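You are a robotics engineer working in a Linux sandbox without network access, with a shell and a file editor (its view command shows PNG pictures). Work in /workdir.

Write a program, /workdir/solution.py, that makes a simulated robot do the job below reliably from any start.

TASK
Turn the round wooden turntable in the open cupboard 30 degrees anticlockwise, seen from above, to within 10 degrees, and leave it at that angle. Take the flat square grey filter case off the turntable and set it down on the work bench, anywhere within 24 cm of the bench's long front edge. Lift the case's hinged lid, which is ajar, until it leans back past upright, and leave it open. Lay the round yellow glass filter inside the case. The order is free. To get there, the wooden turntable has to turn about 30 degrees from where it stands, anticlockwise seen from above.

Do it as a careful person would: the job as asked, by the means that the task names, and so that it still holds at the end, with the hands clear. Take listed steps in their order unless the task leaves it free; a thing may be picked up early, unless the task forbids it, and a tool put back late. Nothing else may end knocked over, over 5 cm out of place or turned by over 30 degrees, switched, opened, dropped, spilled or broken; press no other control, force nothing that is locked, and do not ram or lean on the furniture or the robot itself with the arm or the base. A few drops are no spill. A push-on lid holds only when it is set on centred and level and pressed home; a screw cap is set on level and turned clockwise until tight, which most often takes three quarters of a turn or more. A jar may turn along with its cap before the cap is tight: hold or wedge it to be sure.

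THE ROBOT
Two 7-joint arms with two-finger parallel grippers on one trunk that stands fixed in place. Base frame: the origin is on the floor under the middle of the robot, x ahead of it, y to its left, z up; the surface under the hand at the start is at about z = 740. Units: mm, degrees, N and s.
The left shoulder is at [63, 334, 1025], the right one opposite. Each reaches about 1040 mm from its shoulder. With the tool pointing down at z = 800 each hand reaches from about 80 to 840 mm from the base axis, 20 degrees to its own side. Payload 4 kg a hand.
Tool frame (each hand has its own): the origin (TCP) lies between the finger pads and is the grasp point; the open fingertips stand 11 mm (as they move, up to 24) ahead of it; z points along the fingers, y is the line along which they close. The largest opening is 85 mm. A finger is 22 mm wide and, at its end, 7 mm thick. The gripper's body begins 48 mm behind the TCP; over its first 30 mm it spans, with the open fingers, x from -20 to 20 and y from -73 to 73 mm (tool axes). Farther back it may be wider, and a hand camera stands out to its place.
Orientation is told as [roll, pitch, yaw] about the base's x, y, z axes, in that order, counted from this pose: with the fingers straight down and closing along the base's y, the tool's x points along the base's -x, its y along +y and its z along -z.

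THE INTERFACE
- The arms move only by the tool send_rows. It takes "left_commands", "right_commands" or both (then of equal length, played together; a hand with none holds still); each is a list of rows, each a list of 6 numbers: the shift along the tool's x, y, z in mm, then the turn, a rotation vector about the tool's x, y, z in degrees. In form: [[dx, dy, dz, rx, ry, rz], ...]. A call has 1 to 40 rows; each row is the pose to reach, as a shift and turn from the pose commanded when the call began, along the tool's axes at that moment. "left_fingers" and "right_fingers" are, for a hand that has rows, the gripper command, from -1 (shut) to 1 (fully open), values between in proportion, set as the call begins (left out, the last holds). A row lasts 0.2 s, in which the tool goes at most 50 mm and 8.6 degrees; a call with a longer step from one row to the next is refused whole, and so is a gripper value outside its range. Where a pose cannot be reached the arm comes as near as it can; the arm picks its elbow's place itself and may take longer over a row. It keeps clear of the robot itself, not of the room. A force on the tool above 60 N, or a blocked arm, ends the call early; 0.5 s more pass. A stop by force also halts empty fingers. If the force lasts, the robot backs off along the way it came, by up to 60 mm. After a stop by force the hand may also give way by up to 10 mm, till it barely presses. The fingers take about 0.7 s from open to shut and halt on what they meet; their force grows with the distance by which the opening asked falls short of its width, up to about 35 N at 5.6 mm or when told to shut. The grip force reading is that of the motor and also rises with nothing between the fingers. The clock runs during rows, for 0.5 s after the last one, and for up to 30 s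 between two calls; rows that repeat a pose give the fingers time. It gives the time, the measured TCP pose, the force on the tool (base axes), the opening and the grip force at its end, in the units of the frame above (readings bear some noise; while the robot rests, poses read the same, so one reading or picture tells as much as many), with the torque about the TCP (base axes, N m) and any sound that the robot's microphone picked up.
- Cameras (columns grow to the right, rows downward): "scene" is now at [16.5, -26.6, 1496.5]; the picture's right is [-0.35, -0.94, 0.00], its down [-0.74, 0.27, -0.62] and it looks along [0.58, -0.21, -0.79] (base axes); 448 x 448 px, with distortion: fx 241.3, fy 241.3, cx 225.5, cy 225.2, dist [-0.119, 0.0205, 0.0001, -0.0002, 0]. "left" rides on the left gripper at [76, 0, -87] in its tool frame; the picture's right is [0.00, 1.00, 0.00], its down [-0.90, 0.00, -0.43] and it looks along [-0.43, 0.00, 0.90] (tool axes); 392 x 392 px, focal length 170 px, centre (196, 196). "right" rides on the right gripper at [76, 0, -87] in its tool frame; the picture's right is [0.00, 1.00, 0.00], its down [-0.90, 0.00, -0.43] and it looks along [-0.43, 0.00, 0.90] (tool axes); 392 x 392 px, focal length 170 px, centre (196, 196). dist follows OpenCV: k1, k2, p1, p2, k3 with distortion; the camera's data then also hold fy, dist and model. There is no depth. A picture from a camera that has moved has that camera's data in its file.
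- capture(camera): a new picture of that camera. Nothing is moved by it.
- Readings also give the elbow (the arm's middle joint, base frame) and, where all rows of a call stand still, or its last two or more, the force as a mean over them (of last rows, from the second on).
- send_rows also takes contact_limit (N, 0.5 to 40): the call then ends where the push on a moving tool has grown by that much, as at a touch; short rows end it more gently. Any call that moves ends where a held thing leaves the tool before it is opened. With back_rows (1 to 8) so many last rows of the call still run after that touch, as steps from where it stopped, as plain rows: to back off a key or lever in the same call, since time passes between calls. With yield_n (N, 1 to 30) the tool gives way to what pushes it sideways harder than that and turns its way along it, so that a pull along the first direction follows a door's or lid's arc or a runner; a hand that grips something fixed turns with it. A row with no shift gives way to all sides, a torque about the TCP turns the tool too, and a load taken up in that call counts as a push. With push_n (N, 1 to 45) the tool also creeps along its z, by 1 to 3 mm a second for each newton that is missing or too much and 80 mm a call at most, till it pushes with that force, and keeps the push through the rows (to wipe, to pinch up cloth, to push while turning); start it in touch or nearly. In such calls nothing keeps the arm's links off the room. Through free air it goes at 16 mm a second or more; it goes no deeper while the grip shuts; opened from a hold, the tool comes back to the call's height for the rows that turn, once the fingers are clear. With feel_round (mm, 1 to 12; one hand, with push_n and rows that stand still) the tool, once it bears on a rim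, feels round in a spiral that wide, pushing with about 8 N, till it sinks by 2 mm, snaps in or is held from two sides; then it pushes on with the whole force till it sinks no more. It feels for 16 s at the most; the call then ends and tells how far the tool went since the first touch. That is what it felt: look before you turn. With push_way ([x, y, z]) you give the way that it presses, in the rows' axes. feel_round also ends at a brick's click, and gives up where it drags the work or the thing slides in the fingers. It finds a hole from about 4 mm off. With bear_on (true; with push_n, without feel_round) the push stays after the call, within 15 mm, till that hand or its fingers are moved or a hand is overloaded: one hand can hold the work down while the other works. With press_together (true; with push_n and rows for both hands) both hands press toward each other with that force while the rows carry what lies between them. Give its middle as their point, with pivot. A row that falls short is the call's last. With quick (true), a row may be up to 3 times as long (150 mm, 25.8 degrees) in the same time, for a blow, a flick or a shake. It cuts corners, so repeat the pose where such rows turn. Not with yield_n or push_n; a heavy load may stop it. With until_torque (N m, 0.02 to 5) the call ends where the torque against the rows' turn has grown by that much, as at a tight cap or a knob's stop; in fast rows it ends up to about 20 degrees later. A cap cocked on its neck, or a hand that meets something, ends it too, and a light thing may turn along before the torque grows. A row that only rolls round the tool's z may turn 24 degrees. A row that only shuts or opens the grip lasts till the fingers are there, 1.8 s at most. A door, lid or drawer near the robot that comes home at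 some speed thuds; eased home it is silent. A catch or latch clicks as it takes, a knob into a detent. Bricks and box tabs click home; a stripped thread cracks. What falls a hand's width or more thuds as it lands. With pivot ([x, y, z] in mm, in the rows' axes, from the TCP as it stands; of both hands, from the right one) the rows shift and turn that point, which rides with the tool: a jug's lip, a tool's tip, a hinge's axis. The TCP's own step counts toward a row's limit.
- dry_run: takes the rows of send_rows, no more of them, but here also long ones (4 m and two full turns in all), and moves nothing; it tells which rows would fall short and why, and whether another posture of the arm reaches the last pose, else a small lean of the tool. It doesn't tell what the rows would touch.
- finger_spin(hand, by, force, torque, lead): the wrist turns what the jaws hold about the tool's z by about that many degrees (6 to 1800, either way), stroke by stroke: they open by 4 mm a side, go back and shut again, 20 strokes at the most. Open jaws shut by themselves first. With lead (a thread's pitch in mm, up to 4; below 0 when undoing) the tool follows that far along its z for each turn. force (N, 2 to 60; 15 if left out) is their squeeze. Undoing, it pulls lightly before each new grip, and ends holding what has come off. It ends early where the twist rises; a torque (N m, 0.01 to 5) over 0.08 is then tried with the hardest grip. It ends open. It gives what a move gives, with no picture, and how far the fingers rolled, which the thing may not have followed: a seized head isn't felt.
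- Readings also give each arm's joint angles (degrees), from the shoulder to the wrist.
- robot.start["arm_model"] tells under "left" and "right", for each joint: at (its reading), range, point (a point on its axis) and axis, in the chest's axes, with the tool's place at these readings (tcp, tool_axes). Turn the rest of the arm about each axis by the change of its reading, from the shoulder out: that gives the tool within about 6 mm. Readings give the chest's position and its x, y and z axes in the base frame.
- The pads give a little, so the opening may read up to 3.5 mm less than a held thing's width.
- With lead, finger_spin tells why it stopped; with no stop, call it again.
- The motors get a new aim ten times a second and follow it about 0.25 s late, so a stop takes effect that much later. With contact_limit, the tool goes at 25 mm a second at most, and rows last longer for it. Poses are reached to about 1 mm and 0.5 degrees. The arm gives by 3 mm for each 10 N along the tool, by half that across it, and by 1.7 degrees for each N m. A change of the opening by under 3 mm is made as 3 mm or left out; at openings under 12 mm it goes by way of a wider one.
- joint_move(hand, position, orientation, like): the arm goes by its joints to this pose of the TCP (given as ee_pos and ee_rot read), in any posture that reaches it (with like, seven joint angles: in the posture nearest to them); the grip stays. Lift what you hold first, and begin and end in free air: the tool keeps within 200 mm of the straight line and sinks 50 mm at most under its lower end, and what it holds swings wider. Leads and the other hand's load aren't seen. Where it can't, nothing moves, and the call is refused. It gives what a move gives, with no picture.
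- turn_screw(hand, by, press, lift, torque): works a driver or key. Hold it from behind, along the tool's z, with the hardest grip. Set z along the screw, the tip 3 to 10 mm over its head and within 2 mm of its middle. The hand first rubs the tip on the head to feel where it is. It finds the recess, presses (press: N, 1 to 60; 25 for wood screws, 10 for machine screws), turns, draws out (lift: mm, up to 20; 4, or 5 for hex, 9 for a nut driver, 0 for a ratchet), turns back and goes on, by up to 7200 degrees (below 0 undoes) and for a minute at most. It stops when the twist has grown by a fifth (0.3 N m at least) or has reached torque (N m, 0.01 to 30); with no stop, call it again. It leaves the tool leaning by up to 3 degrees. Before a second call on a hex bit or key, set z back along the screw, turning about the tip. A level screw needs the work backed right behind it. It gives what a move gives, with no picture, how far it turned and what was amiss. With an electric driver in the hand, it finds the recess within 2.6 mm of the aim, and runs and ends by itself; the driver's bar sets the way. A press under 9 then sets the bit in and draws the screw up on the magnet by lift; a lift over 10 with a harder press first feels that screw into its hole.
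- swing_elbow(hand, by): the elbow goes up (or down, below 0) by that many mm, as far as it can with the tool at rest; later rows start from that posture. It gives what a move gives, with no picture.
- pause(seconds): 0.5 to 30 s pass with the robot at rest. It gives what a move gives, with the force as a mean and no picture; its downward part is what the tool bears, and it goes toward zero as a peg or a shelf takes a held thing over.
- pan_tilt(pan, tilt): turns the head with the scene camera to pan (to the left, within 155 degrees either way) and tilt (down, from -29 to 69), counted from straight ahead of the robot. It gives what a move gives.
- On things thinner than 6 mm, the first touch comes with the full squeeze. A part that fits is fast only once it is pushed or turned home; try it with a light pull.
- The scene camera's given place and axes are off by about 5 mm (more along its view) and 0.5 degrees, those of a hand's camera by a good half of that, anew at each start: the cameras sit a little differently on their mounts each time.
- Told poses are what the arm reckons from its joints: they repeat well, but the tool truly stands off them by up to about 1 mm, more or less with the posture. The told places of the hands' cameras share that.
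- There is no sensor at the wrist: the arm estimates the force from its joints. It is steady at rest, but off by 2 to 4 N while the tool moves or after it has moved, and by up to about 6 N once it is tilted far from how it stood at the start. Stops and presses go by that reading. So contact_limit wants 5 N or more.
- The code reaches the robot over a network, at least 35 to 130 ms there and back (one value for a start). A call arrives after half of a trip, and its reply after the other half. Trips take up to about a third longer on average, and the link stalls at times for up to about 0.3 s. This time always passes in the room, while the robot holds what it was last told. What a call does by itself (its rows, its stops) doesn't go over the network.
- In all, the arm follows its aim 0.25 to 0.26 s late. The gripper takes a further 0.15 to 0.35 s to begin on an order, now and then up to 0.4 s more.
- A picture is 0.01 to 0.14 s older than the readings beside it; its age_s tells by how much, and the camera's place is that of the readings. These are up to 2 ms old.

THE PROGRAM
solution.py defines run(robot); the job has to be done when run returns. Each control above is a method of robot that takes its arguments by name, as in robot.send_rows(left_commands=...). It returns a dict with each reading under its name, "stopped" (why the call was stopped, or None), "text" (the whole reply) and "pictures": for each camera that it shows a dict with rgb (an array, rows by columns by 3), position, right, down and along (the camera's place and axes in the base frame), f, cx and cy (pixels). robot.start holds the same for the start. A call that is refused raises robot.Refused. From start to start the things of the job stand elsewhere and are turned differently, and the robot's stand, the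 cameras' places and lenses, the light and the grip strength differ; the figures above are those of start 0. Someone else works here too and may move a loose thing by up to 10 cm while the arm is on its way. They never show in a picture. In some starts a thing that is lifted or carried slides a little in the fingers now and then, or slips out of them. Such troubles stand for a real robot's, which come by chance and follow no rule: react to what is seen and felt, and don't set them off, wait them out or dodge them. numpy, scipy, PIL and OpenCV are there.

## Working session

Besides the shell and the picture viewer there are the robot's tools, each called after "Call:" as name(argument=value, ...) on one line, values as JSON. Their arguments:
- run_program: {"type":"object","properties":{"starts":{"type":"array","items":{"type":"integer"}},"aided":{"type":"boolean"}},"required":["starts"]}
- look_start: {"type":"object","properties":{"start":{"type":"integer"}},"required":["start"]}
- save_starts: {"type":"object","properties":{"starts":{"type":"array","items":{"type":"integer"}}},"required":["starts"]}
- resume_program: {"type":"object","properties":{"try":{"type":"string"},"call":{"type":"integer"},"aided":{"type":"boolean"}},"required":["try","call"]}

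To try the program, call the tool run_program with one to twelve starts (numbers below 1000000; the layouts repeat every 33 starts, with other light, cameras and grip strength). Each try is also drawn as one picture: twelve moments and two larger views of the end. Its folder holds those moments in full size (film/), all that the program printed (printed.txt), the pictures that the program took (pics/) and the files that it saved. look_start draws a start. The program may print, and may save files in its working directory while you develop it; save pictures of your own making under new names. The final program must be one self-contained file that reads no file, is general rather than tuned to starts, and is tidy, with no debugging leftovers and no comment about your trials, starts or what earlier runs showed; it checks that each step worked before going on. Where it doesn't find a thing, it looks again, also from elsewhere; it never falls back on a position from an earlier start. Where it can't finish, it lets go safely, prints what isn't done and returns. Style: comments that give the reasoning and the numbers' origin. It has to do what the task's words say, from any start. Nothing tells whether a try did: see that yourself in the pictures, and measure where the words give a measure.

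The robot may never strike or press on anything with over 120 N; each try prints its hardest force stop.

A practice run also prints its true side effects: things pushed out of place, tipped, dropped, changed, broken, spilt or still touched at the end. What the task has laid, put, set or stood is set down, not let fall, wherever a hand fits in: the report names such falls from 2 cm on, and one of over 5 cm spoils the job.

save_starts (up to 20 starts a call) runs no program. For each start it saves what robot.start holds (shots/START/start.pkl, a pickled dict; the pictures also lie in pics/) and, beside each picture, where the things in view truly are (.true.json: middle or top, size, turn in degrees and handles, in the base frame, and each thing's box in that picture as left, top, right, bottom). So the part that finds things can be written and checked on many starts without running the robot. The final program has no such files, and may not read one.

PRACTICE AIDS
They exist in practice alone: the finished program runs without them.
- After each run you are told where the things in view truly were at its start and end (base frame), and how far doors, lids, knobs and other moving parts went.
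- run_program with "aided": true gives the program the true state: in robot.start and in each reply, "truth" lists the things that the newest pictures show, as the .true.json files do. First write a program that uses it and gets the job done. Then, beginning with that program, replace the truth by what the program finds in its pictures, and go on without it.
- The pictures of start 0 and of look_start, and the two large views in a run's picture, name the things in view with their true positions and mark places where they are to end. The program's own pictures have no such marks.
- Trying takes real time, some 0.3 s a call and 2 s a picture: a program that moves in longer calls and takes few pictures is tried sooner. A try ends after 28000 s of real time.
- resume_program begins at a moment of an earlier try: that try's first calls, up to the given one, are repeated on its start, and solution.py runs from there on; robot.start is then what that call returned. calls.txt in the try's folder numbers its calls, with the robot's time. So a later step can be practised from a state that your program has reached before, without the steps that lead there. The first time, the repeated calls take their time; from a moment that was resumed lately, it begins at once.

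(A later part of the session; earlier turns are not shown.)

View /workdir/v/a.png

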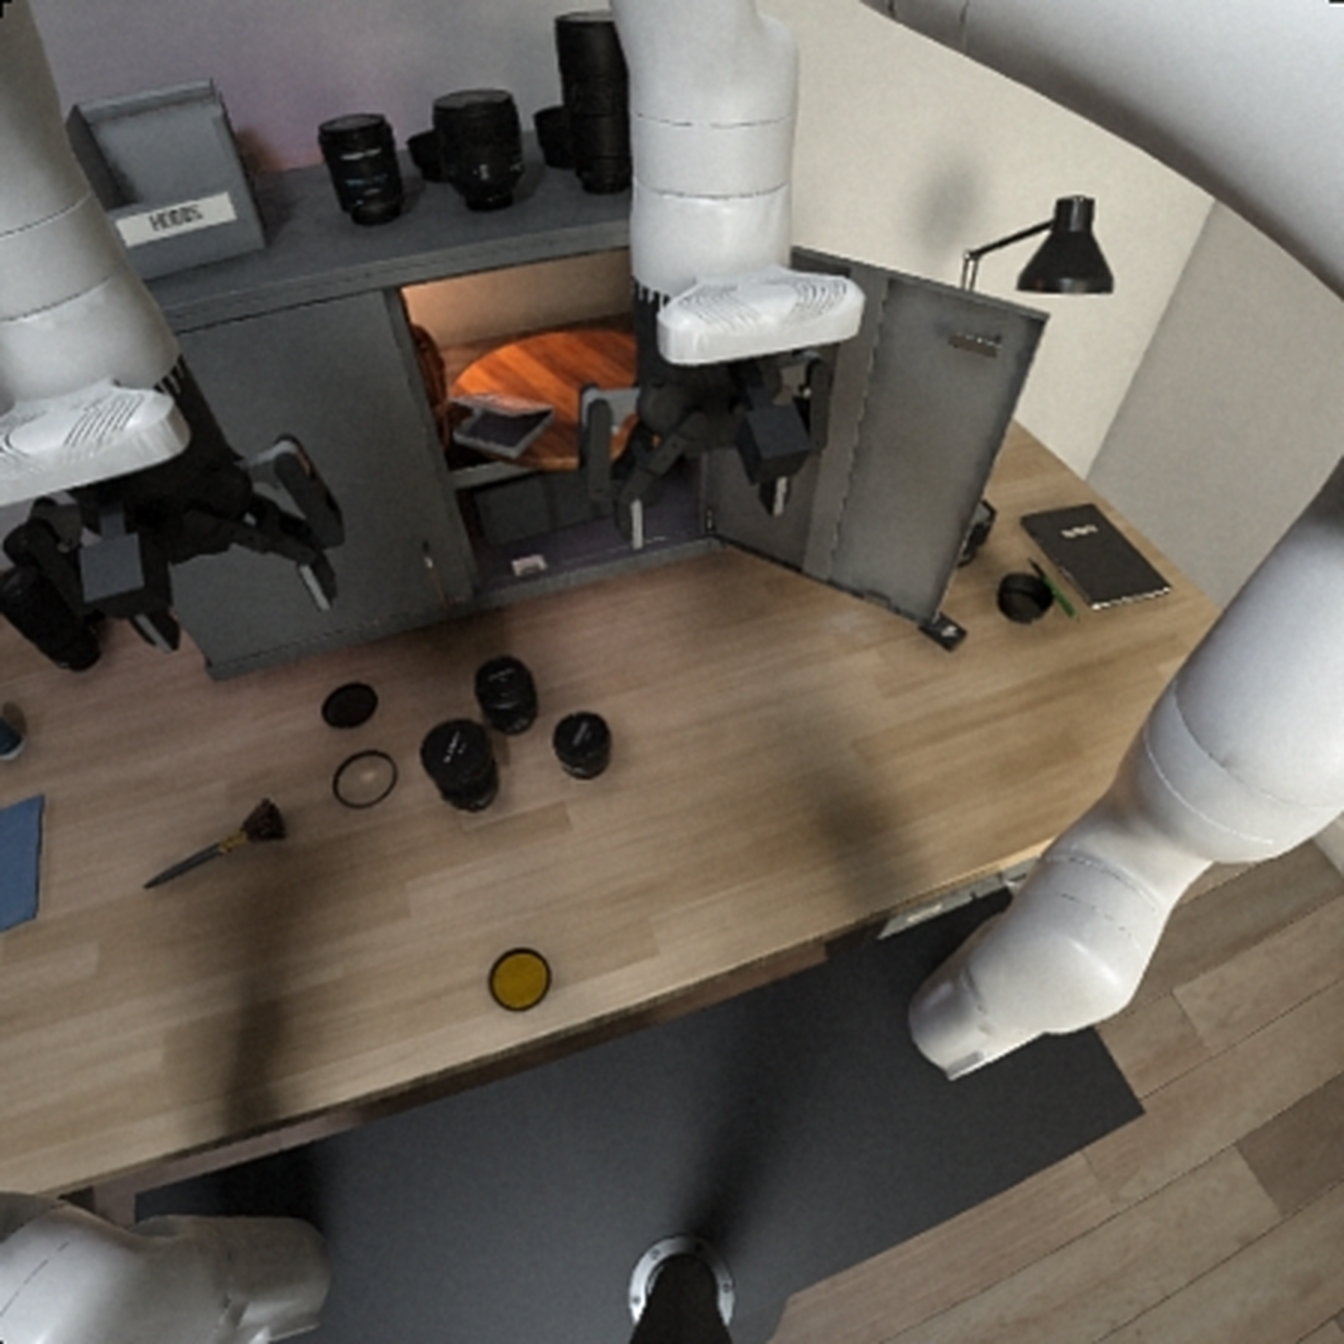

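View /workdir/v/m0.png

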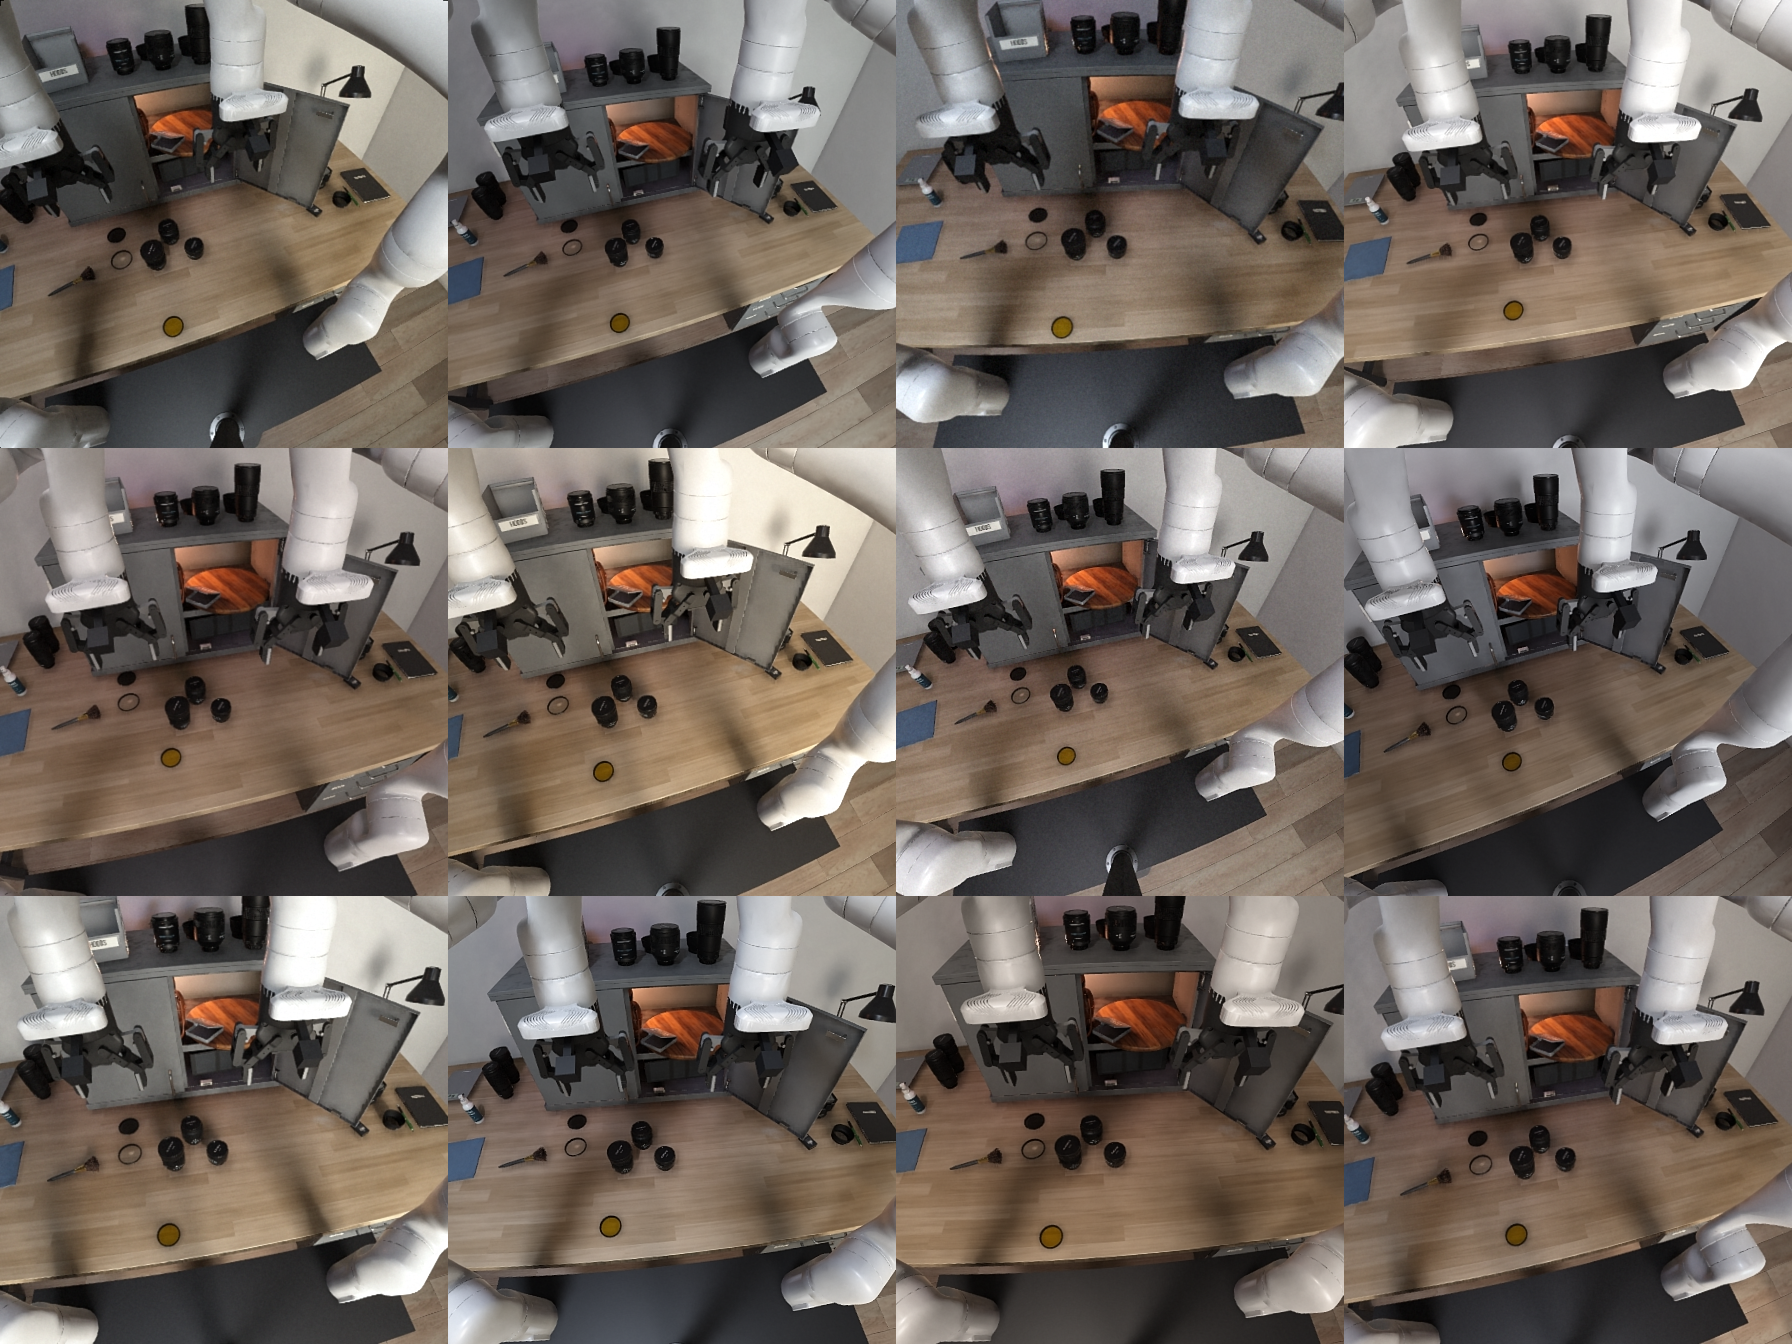

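```bash
cd /workdir; mkdir -p dev; cat > dev/lib0.py <<'E'
import numpy as np, cv2, pickle
from scipy.spatial.transform import Rotation as Rot
R0=np.diag([-1.,1.,-1.])
def unit(v):
    v=np.asarray(v,float); return v/np.linalg.norm(v)
def rot_of(rpy): return Rot.from_euler('xyz',rpy,degrees=True).as_matrix()@R0
def rpy_of(R): return Rot.from_matrix(R@R0.T).as_euler('xyz',degrees=True)
def turn(axis,deg): return Rot.from_rotvec(unit(axis)*np.radians(deg)).as_matrix()
def heading(a): return np.array([np.cos(np.radians(a)),np.sin(np.radians(a)),0.])
UP=np.array([0,0,1.])
def frame(z,x):
    z=unit(z); x=np.asarray(x,float); x=unit(x-z*(x@z)); return np.column_stack([x,np.cross(z,x),z])
def aim(az,dip,roll=0):
    "fingers toward azimuth az, dipping by dip; camera on top for roll 0"
    h=heading(az); c,s=np.cos(np.radians(dip)),np.sin(np.radians(dip))
    return frame(c*h-s*UP, s*h+c*UP)@turn([0,0,1],roll)
class Bot:
    def __init__(s,robot):
        s.r=robot; s.last=dict(robot.start); s.n=0; s.log=[]
    def upd(s,d):
        s.last.update(d); return d
    def pose(s,h): return np.array(s.last[h+'_ee_pos'],float), rot_of(s.last[h+'_ee_rot'])
    def say(s,h,tag=''):
        L=s.last
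        print(tag,h,'t',L['clock'],'p',L[h+'_ee_pos'],'r',L[h+'_ee_rot'],'F',L[h+'_wrist_force'],'T',L[h+'_torque'],'gap',L[h+'_finger_gap'],L[h+'_grasp_force'],'q',L[h+'_joint angles'],'el',L[h+'_elbow'],'stop',L['stopped'], L.get('sound',''))
    def rows(s,h,way,step=40,ang=8):
        p0,R0_=s.pose(h); p,R=p0,R0_; out=[]
        for q,Q in way:
            q=p if q is None else np.asarray(q,float); Q=R if Q is None else Q
            rv=Rot.from_matrix(R.T@Q).as_rotvec()
            n=int(max(1,np.ceil(np.linalg.norm(q-p)/step),np.ceil(np.degrees(np.linalg.norm(rv))/ang)))
            for i in range(1,n+1):
                pi=p+(q-p)*i/n; Ri=R@Rot.from_rotvec(rv*i/n).as_matrix()
                out.append([*(R0_.T@(pi-p0)),*Rot.from_matrix(R0_.T@Ri).as_rotvec(degrees=True)])
            p,R=q,Q
        return [[float(x) for x in r] for r in out]
    def path(s,h,way,step=40,ang=8,grip=None,**kw):
        rows=s.rows(h,way,step,ang)
        assert len(rows)<=40,len(rows)
        a={h+'_commands':rows,**kw}
        if grip is not None: a[h+'_fingers']=float(grip/42.5-1)
        d=s.upd(s.r.send_rows(**a)); s.say(h,'path'); return d
    def go(s,h,p=None,R=None,**kw): return s.path(h,[(p,R)],**kw)
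    def grip(s,h,g,n=1):
        d=s.upd(s.r.send_rows(**{h+'_commands':[[0.]*6]*n,h+'_fingers':float(g/42.5-1)})); s.say(h,'grip'); return d
    def jm(s,h,p,R,like=None):
        a=dict(hand=h,position=[float(x) for x in p],orientation=[float(x) for x in rpy_of(R)])
        if like is not None: a['like']=[float(x) for x in like]
        d=s.upd(s.r.joint_move(**a)); s.say(h,'jm'); return d
    def pic(s,c):
        d=s.r.capture(camera=c); s.last.update({k:v for k,v in d.items() if k in('truth',)})
        return d
    def truth(s,c=None):
        if c: s.pic(c)
        T=s.last.get('truth'); 
        if isinstance(T,dict): T=T.get('things',T)
        return {t['name']+('_top' if 'top' in t else ''):t for t in T}
E
cat > dev/e1.py <<'E'
def run(robot):
    b=Bot(robot)
    print(robot.start.keys()); print(robot.start.get('truth'))
    b.go('left',[300,380,1200])
    d=b.jm('right',[560,-190,1080],aim(0,25)); print(d['text']); print(d.keys())
    d=b.pic('right'); print(d['text']); print(d.keys())
    d=b.go('right',[700,-170,1060],aim(15,20)); print(d['text']); print(d.keys())
    b.pic('right'); b.pic('scene')
    b.go('right',[700,-170,930],aim(15,-5))
    b.pic('right')
    b.go('right',[790,-170,1060],aim(35,20))
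    b.pic('right')
    b.go('right',[790,-190,1080],aim(0,25))
    b.pic('right')
E
cat dev/lib0.py dev/e1.py > solution.py
```

```text
(no output)
```

Call:
run_program(starts=[0], aided=true)

```text
start 0: the program ran to its end; ended at 18 s after 12 calls; force stops 0; side effects: none; picture: runs/003_start0/film.png
truly, at the start (base frame, mm): wooden turntable middle [910.0, -190.0, 973.0], turned to -0.0 degrees (shut 0.0, open 360.0); grey filter case middle [834.0, -85.0, 990.0], turned -135.0 degrees; bench front strip top [315.0, 0.0, 740.0], turned -90.0 degrees; grey filter case lid middle [838.0, -88.0, 1020.0], turned to 24.6 degrees (shut 0.0, open 125.0); yellow filter middle [250.0, 65.0, 743.0], turned 54.0 degrees; grey filter case top [835.0, -85.0, 986.0], turned -135.0 degrees; wide-angle lens front cap middle [482.0, 68.0, 841.0], turned -70.0 degrees; wide-angle lens focus ring middle [482.0, 68.0, 804.0], turned to 0.0 degrees (shut 0.0, open 120.0); cupboard wing latch middle [540.0, -545.0, 1172.0], turned to 90.0 degrees (shut 0.0, open 90.0); wide-angle lens middle [482.0, 68.0, 792.0], turned -70.0 degrees; ultra-wide lens front cap middle [480.0, -70.0, 799.0], turned -115.0 degrees
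truly, at the end (base frame, mm): wooden turntable middle [938.0, -184.0, 973.0], turned to -0.5 degrees (shut 0.0, open 360.0); grey filter case middle [877.0, -77.0, 990.0], turned -133.0 degrees; bench front strip top [315.0, 0.0, 740.0], turned -90.0 degrees; grey filter case lid middle [879.0, -79.0, 1015.0], turned to 19.1 degrees (shut 0.0, open 125.0); yellow filter middle [250.0, 65.0, 743.0], turned 54.0 degrees; grey filter case top [877.0, -77.0, 986.0], turned -133.0 degrees; rear lens cap middle [880.0, -250.0, 1242.0], turned -90.0 degrees; rear lens cap middle [880.0, -120.0, 1242.0], turned -90.0 degrees; telephoto lens aperture ring middle [880.0, -250.0, 1256.0], turned to 0.0 degrees (shut 0.0, open 51.0); portrait lens middle [880.0, -120.0, 1286.0], turned -90.0 degrees; portrait lens focus ring middle [880.0, -120.0, 1311.0], turned to 0.0 degrees (shut 0.0, open 120.0); telephoto lens middle [880.0, -250.0, 1315.0], turned -90.0 degrees; rear lens cap middle [900.0, 0.0, 1242.0], turned -90.0 degrees; telephoto lens focus ring middle [880.0, -250.0, 1332.0], turned to 0.0 degrees (shut 0.0, open 120.0); portrait lens front cap middle [880.0, -120.0, 1334.0], turned -90.0 degrees; macro lens aperture ring middle [900.0, 0.0, 1256.0], turned to 0.0 degrees (shut 0.0, open 60.0)
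truly, parts that move: wooden turntable turns from 0 (shut) to 360 (open) degrees: -0 at the start, -0.5 to -0 on the way, -0.5 at the end; grey filter case lid turns from 0 (shut) to 125 (open) degrees: 24.6 at the start, 19.1 to 24.6 on the way, 19.1 at the end; wide-angle lens focus ring turns from 0 (shut) to 120 (open) degrees: 0 at the start, 0 to 0 on the way, 0 at the end; cupboard wing latch turns from 0 (shut) to 90 (open) degrees: 90 at the start, 90 to 90 on the way, 90 at the end; right cupboard door turns from 0 (shut) to 128 (open) degrees: 128 at the start, 128 to 128 on the way, 128 at the end; ultra-wide lens focus ring turns from 0 (shut) to 120 (open) degrees: 0 at the start, 0 to 0 on the way, 0 at the end; reportage lens focus ring turns from 0 (shut) to 120 (open) degrees: 0 at the start, 0 to 0 on the way, 0 at the end; telephoto lens aperture ring turns from 0 (shut) to 51 (open) degrees: 0 at the start, 0 to 0 on the way, 0 at the end
ck', 'left_ee_pos', 'left_ee_rot', 'left_wrist_force', 'left_torque', 'left_finger_gap', 'left_grasp_force', 'left_joint angles', 'left_elbow', 'right_ee_pos', 'right_ee_rot', 'right_wrist_force', 'right_torque', 'right_finger_gap', 'right_grasp_force', 'right_joint angles', 'right_elbow', 'chest position', 'chest axes', 'head pan, tilt', 'truth', 'pictures'])
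taken
dict_keys(['stopped', 'text', 'taken', 'truth', 'pictures'])
path right t 12.7 p [700.0, -169.8, 1059.6] r [0.1, 69.7, -165.1] F [0.9, 0.4, -1.1] T [-0.34, -0.32, -0.1] gap 85.0 0.1 q [-142.6, -27.8, -142.5, 115.9, 29.0, -35.3, -36.3] el [208.8, -195.0, 1394.9] stop None 
clock: 12.7
left_ee_pos: [300.2, 379.8, 1199.7]
left_ee_rot: [0.0, -0.1, 0.0]
left_wrist_force: [1.1, 0.1, 0.5]
left_torque: [0.13, 0.3, 0.0]
left_finger_gap: 85.0
left_grasp_force: 0.0
left_joint angles: [48.4, -14.8, 42.1, 87.0, 10.2, 103.8, 175.2]
left_elbow: [-3.0, 412.1, 1433.0]
right_ee_pos: [700.0, -169.8, 1059.6]
right_ee_rot: [0.1, 69.7, -165.1]
right_wrist_force: [0.9, 0.4, -1.1]
right_torque: [-0.34, -0.32, -0.1]
right_finger_gap: 85.0
right_grasp_force: 0.1
right_joint angles: [-142.6, -27.8, -142.5, 115.9, 29.0, -35.3, -36.3]
right_elbow: [208.8, -195.0, 1394.9]
right joints allow a turn about the tool's z of: [160.0, -360.0]
chest position: [0.2, -0.1, 1024.7]
chest axes: [[1.0, 0.0, 0.0], [0.0, 1.0, 0.0], [0.0, 0.0, 1.0]]
head pan, tilt: [-20.2, 52.0]
dict_keys(['stopped', 'text', 'clock', 'left_ee_pos', 'left_ee_rot', 'left_wrist_force', 'left_torque', 'left_finger_gap', 'left_grasp_force', 'left_joint angles', 'left_elbow', 'right_ee_pos', 'right_ee_rot', 'right_wrist_force', 'right_torque', 'right_finger_gap', 'right_grasp_force', 'right_joint angles', 'right_elbow', "right joints allow a turn about the tool's z of", 'chest position', 'chest axes', 'head pan, tilt', 'truth', 'pictures'])
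path right t 14.7 p [699.5, -169.9, 930.6] r [178.1, 84.8, 13.3] F [0.4, 1.6, -0.1] T [-0.37, -0.31, -0.13] gap 85.0 0.0 q [-144.6, -69.4, -144.8, 120.6, -8.1, -96.8, -33.1] el [371.9, -87.1, 1169.0] stop None 
path right t 16.6 p [790.6, -171.0, 1059.9] r [0.0, 69.9, -144.7] F [-0.1, 1.6, -2.2] T [-0.1, -0.6, -0.23] gap 85.0 0.0 q [-145.1, -58.1, -104.5, 91.2, 51.0, -79.8, -79.9] el [348.0, -113.0, 1241.9] stop None 
path right t 18.3 p [789.8, -189.2, 1079.7] r [-0.6, 65.1, 179.2] F [1.3, 2.1, -1.0] T [-0.46, -0.23, -0.33] gap 85.0 0.0 q [-123.4, -54.9, -98.4, 92.7, 68.4, -33.6, -114.4] el [241.1, -32.7, 1262.1] stop None
```

```bash
cd /workdir; ls -R runs/003_start0 | head -70; cat runs/003_start0/calls.txt | cut -c1-200; grep -E "^(jm|path)" runs/003_start0/printed.txt
cat > dev/mont.py <<'E'
import sys
from PIL import Image, ImageDraw
out,scale,cols=sys.argv[1],float(sys.argv[2]),int(sys.argv[3]); fs=sys.argv[4:]
ims=[Image.open(f).convert('RGB') for f in fs]
w=int(max(i.width for i in ims)*scale);h=int(max(i.height for i in ims)*scale)
W=Image.new('RGB',(w*cols,h*((len(ims)+cols-1)//cols)))
for k,(i,f) in enumerate(zip(ims,fs)):
    j=i.resize((int(i.width*scale),int(i.height*scale)),Image.LANCZOS); ImageDraw.Draw(j).text((3,3),f[-40:],fill=(0,255,0))
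    W.paste(j,(w*(k%cols),h*(k//cols)))
W.save(out)
E
```

```text
runs/003_start0:
calls.txt
film
film.png
pics
printed.txt
solution.py

runs/003_start0/film:
00_0s.png
01_0s.png
02_11s.png
03_11s.png
04_11s.png
05_13s.png
06_13s.png
07_18s.png
08_18s.png
09_18s.png
10_18s.png
11_18s.png

runs/003_start0/pics:
000_left.json
000_left.png
000_right.json
000_right.png
000_scene.json
000_scene.png
004_right.json
004_right.png
006_right.json
006_right.png
007_scene.json
007_scene.png
009_right.json
009_right.png
011_right.json
011_right.png
014_right.json
014_right.png
1 2.3 s send_rows
2 10.8 s joint_move
3 10.9 s capture
4 12.7 s send_rows
5 12.8 s capture
6 12.9 s capture
7 14.7 s send_rows
8 14.8 s capture
9 16.6 s send_rows
10 16.7 s capture
11 18.3 s send_rows
12 18.4 s capture
path left t 2.3 p [300.2, 380.1, 1200.0] r [-0.2, 0.0, 0.0] F [-0.6, -1.0, 0.6] T [0.18, -0.2, -0.04] gap 85.0 0.0 q [48.6, -14.8, 42.5, 86.9, 10.1, 103.9, 175.4] el [-3.0, 412.1, 1433.0] stop None 
jm right t 10.8 p [560.3, -189.9, 1079.7] r [-0.2, 65.1, 179.7] F [-0.4, 2.0, -0.7] T [-0.54, -0.32, -0.21] gap 85.0 0.1 q [-89.9, -18.9, -104.3, 129.5, -19.0, -16.8, -4.9] el [46.0, -188.0, 1421.1] stop None 
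path right t 12.7 p [700.0, -169.8, 1059.6] r [0.1, 69.7, -165.1] F [0.9, 0.4, -1.1] T [-0.34, -0.32, -0.1] gap 85.0 0.1 q [-142.6, -27.8, -142.5, 115.9, 29.0, -35.3, -36.3] el [208.8, -195.0, 1394.9] stop None 
path right t 14.7 p [699.5, -169.9, 930.6] r [178.1, 84.8, 13.3] F [0.4, 1.6, -0.1] T [-0.37, -0.31, -0.13] gap 85.0 0.0 q [-144.6, -69.4, -144.8, 120.6, -8.1, -96.8, -33.1] el [371.9, -87.1, 1169.0] stop None 
path right t 16.6 p [790.6, -171.0, 1059.9] r [0.0, 69.9, -144.7] F [-0.1, 1.6, -2.2] T [-0.1, -0.6, -0.23] gap 85.0 0.0 q [-145.1, -58.1, -104.5, 91.2, 51.0, -79.8, -79.9] el [348.0, -113.0, 1241.9] stop None 
path right t 18.3 p [789.8, -189.2, 1079.7] r [-0.6, 65.1, 179.2] F [1.3, 2.1, -1.0] T [-0.46, -0.23, -0.33] gap 85.0 0.0 q [-123.4, -54.9, -98.4, 92.7, 68.4, -33.6, -114.4] el [241.1, -32.7, 1262.1] stop None 
```

View /workdir/runs/003_start0/film.png

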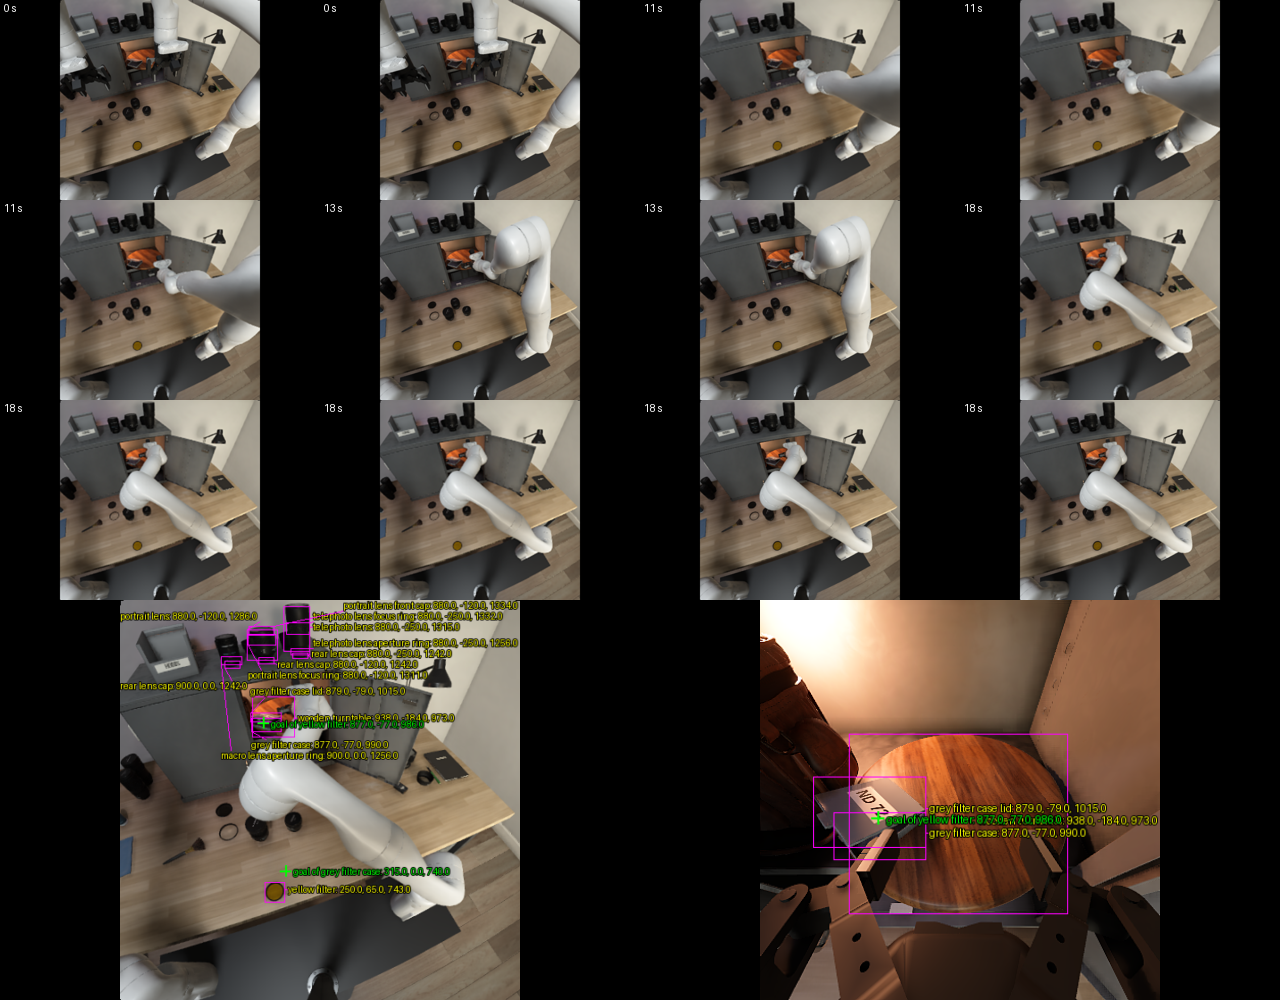

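```bash
cd /workdir; P=runs/003_start0/pics; python3 dev/mont.py v/a.png 2.4 2 $P/004_right.png $P/006_right.png $P/009_right.png $P/011_right.png
```

```text
(no output)
```

View /workdir/v/a.png

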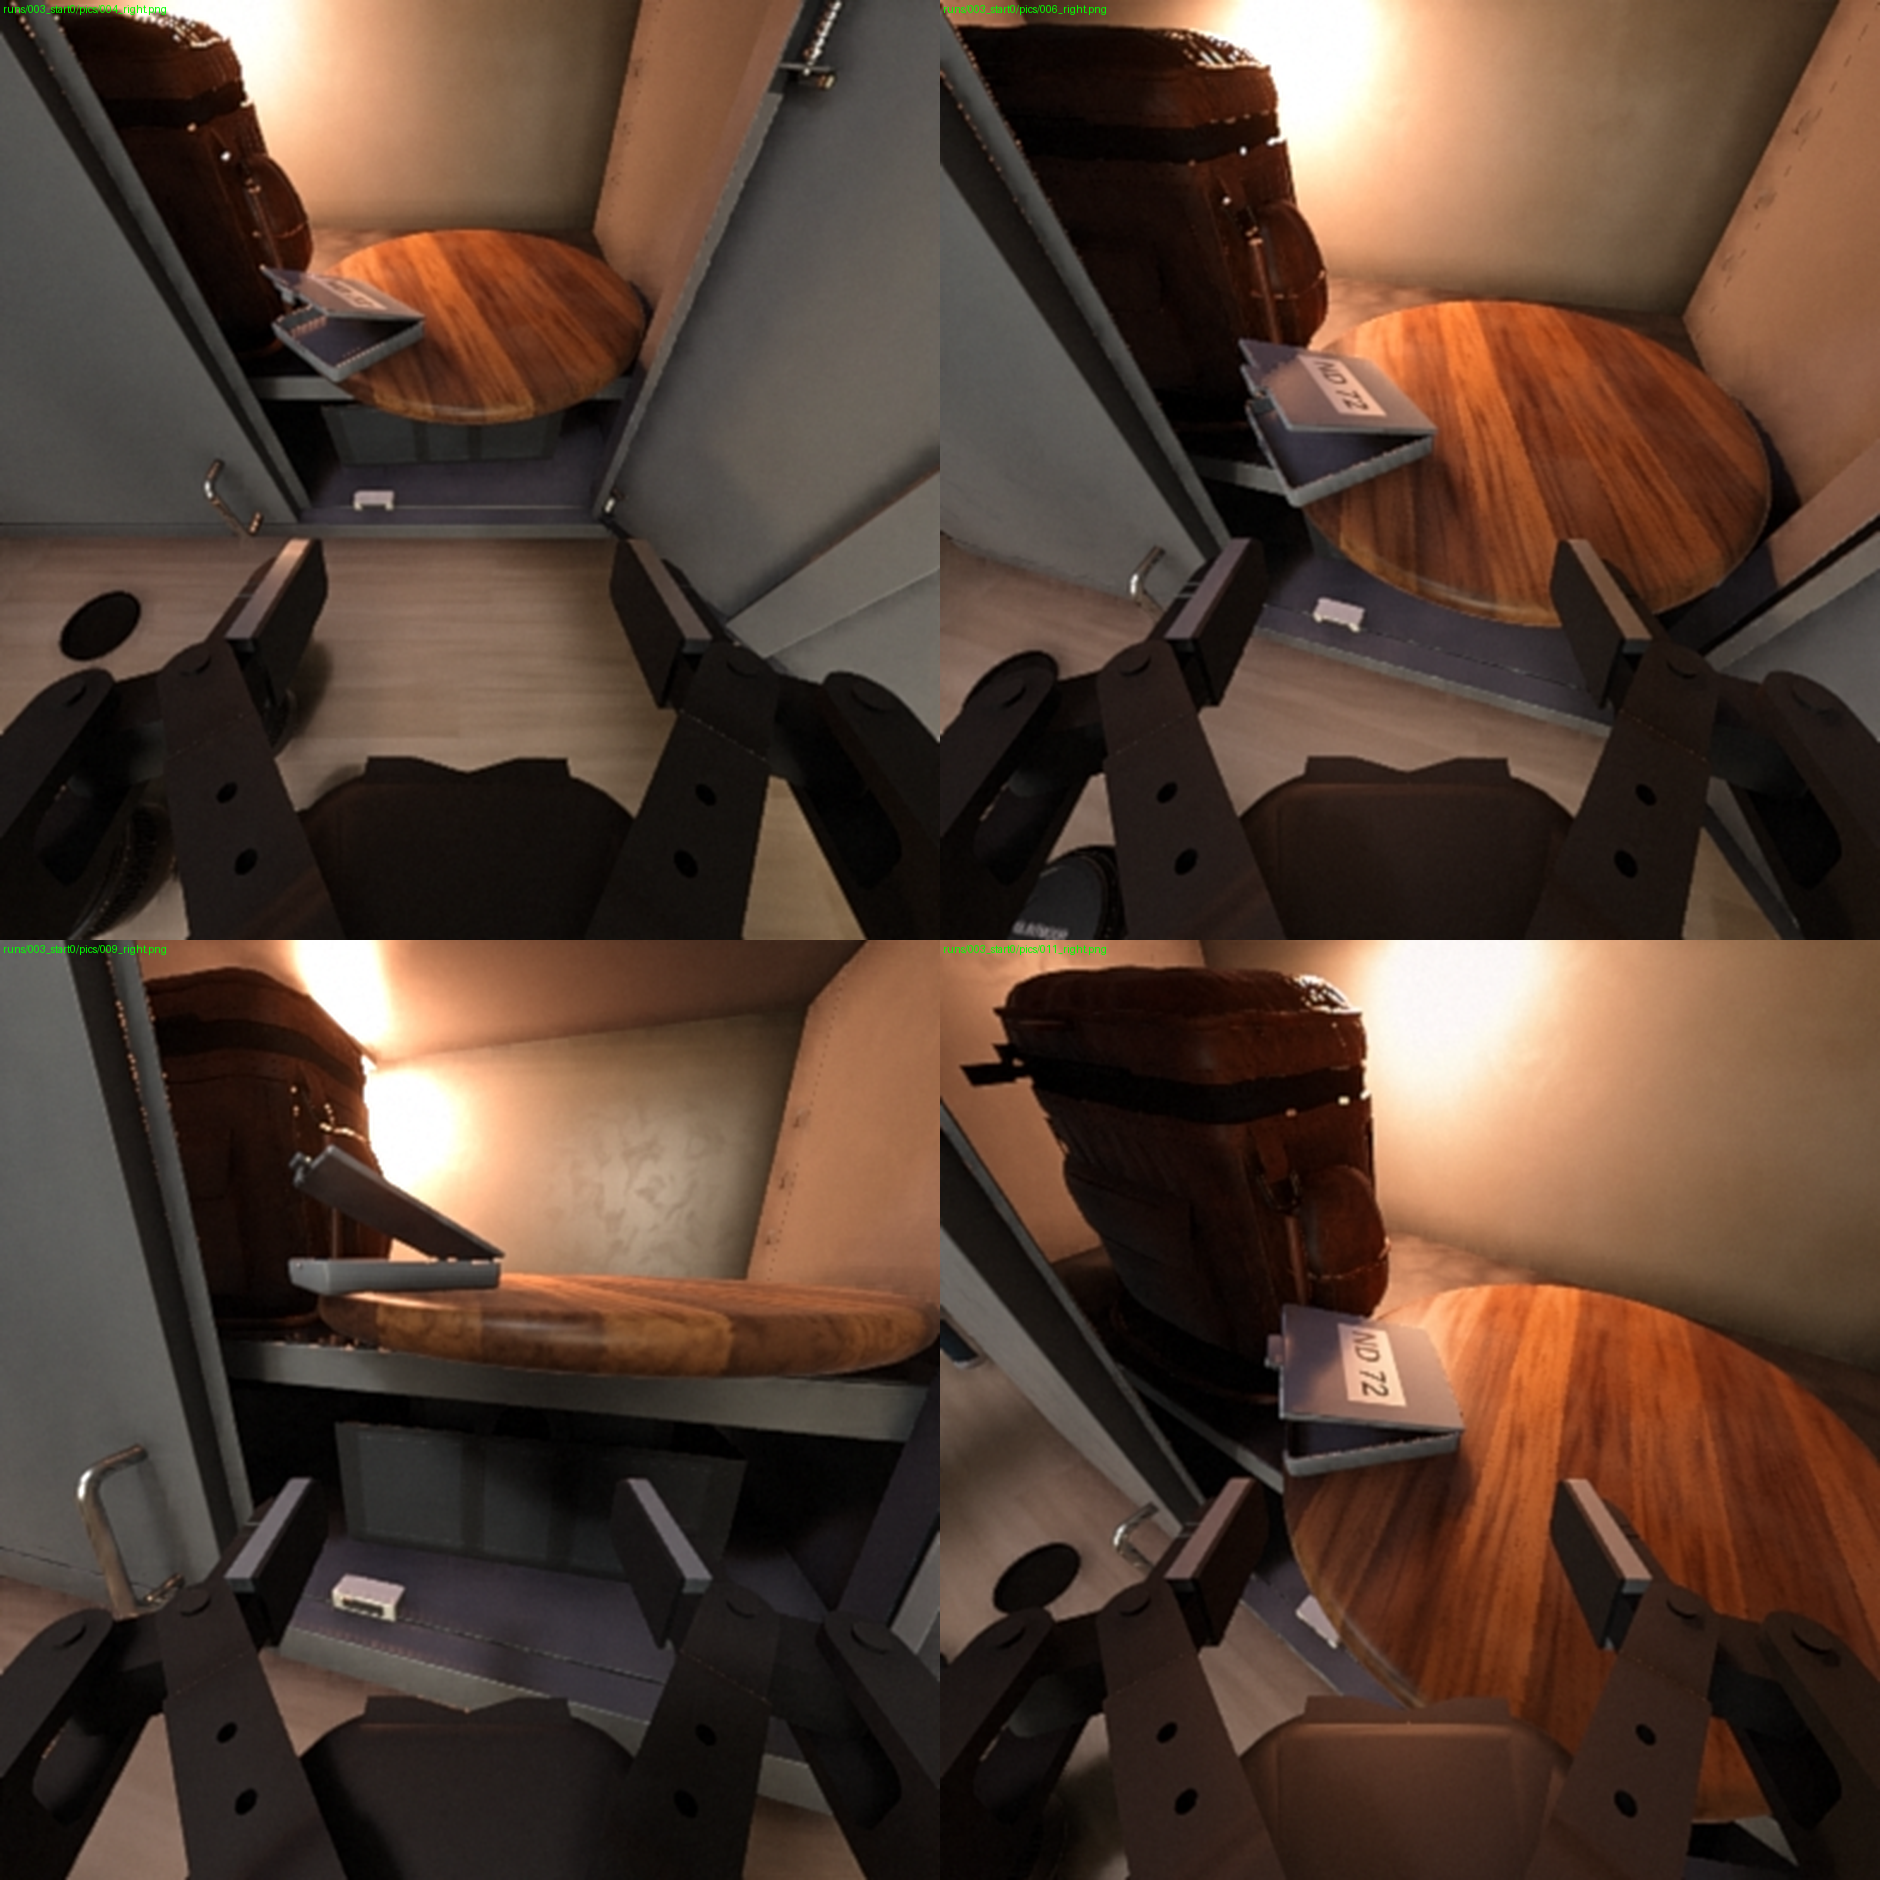

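```bash
cd /workdir; cat > dev/cam.py <<'E'
import json,numpy as np,cv2
from PIL import Image
def load(f):
    c=json.load(open(f.replace('.png','.json'))); c={k:(np.array(v,float) if isinstance(v,list) else v) for k,v in c.items()}; c['rgb']=np.array(Image.open(f).convert('RGB')); return c
def ray(c,u,v):
    if 'dist' in c:
        K=np.array([[c['f'],0,c['cx']],[0,c['fy'],c['cy']],[0,0,1]]); x,y=cv2.undistortPoints(np.array([[[u,v]]],float),K,c['dist'])[0,0]
    else: x,y=(u-c['cx'])/c['f'],(v-c['cy'])/c['f']
    return x*c['right']+y*c['down']+c['along']
def hit(c,u,v,ax,val):
    d=ray(c,u,v); return c['position']+d*(val-c['position'][ax])/d[ax]
def tri(*obs):
    A=np.zeros((3,3));b=np.zeros(3)
    for c,u,v in obs:
        d=ray(c,u,v);d/=np.linalg.norm(d);M=np.eye(3)-np.outer(d,d);A+=M;b+=M@c['position']
    return np.linalg.solve(A,b)
def proj(c,P):
    Q=(np.atleast_2d(P)-c['position'])@np.array([c['right'],c['down'],c['along']]).T
    x,y=Q[:,0]/Q[:,2],Q[:,1]/Q[:,2]
    if 'dist' in c:
        r=x*x+y*y;k=c['dist'];s=1+k[0]*r+k[1]*r*r;x,y=x*s,y*s
    return np.c_[c['cx']+c['f']*x,c['cy']+c.get('fy',c['f'])*y]
E
cd dev; python3 -c "
from cam import *
np.set_printoptions(precision=1,suppress=True)
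P='../runs/003_start0/pics/'
a,b,c,d=[load(P+n+'_right.png') for n in ['004','006','009','011']]
A=lambda u,v:(a,u/2.4,v/2.4); B=lambda u,v:(b,(u-940)/2.4,v/2.4); C=lambda u,v:(c,u/2.4,(v-940)/2.4)
print('cup foot front',hit(*A(400,538),2,740),hit(*A(610,538),2,740))
print('opening bottom left',tri(A(298,522),C(280,1633)))
print('door left edge',[hit(*A(u,v),0,715) for u,v in [(298,522),(0,72)]])
print('door left edge inner',[hit(*A(u,v),0,740) for u,v in [(310,505),(30,0)]],[hit(*C(u,v),0,740) for u,v in [(250,1500),(133,950)]])
print('back right corner',tri(A(594,232),B(1684,315)))
print('top back right',hit(*C(810,1005),0,1150))
print('shelf front top', hit(*A(280,378),2,950),hit(*C(300,1348),2,950),hit(*C(900,1382),2,950),hit(*A(620,378),2,950))
print('shelf front bottom', hit(*C(300,1380),0,800),hit(*A(280,398),0,800))
print('right frame',[hit(*A(u,v),0,740) for u,v in [(594,510),(650,330)]])
print('bag',tri(A(226,156),B(1227,201)),tri(A(192,127),B(1183,152)),tri(A(312,250),B(1327,300)))
print('handle',tri(A(210,487),C(85,1478)))
print('lid corner',tri(A(262,267),B(1241,341)),tri(A(424,319),B(1434,430),C(504,1255)), tri(A(335,377),B(1293,505),C(328,1291)))
"
cd ..; python3 -c "
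from PIL import Image
P='runs/003_start0/pics/'
W=Image.new('RGB',(1800,1500))
W.paste(Image.open(P+'009_right.png').crop((110,75,230,175)).resize((900,750),Image.BICUBIC),(0,0))
W.paste(Image.open(P+'006_right.png').crop((110,125,230,225)).resize((900,750),Image.BICUBIC),(900,0))
W.paste(Image.open(P+'004_right.png').crop((95,90,191,170)).resize((900,750),Image.BICUBIC),(0,750))
W.paste(Image.open(P+'014_right.png').crop((45,160,165,260)).resize((900,750),Image.BICUBIC),(900,750))
W.save('v/a.png')"
```

```text
cup foot front [ 773.4 -101.7  740. ] [ 773.  -362.3  740. ]
opening bottom left [879.9  95.3 611. ]
door left edge [array([715. , -32.8, 869.1]), array([ 715. ,  -23.7, 1163.5])]
door left edge inner [array([740. , -34.7, 860. ]), array([ 740. ,  -30.5, 1179.6])] [array([740. , -53.9, 893.3]), array([ 740. ,  -53.5, 1083.8])]
back right corner [1207.5 -383.2  931.3]
top back right [1150.  -364.9 1215.6]
shelf front top [818.8 -14.9 950. ] [806.4 -40.4 950. ] [ 817.5 -324.8  950. ] [ 818.1 -326.4  950. ]
shelf front bottom [800.  -42.4 933.1] [800.  -17.7 942.3]
right frame [array([ 740. , -310.5,  850.8]), array([ 740. , -299.4, 1046.6])]
bag [ 893.    -5.8 1098.6] [ 877.6    2.2 1121. ] [997.6 -10.5 992.8]
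handle [737.3  45.4 891.5]
lid corner [ 839.6  -27.6 1040. ] [ 835.3 -149.7  999.6] [772.  -84.3 985. ]
```

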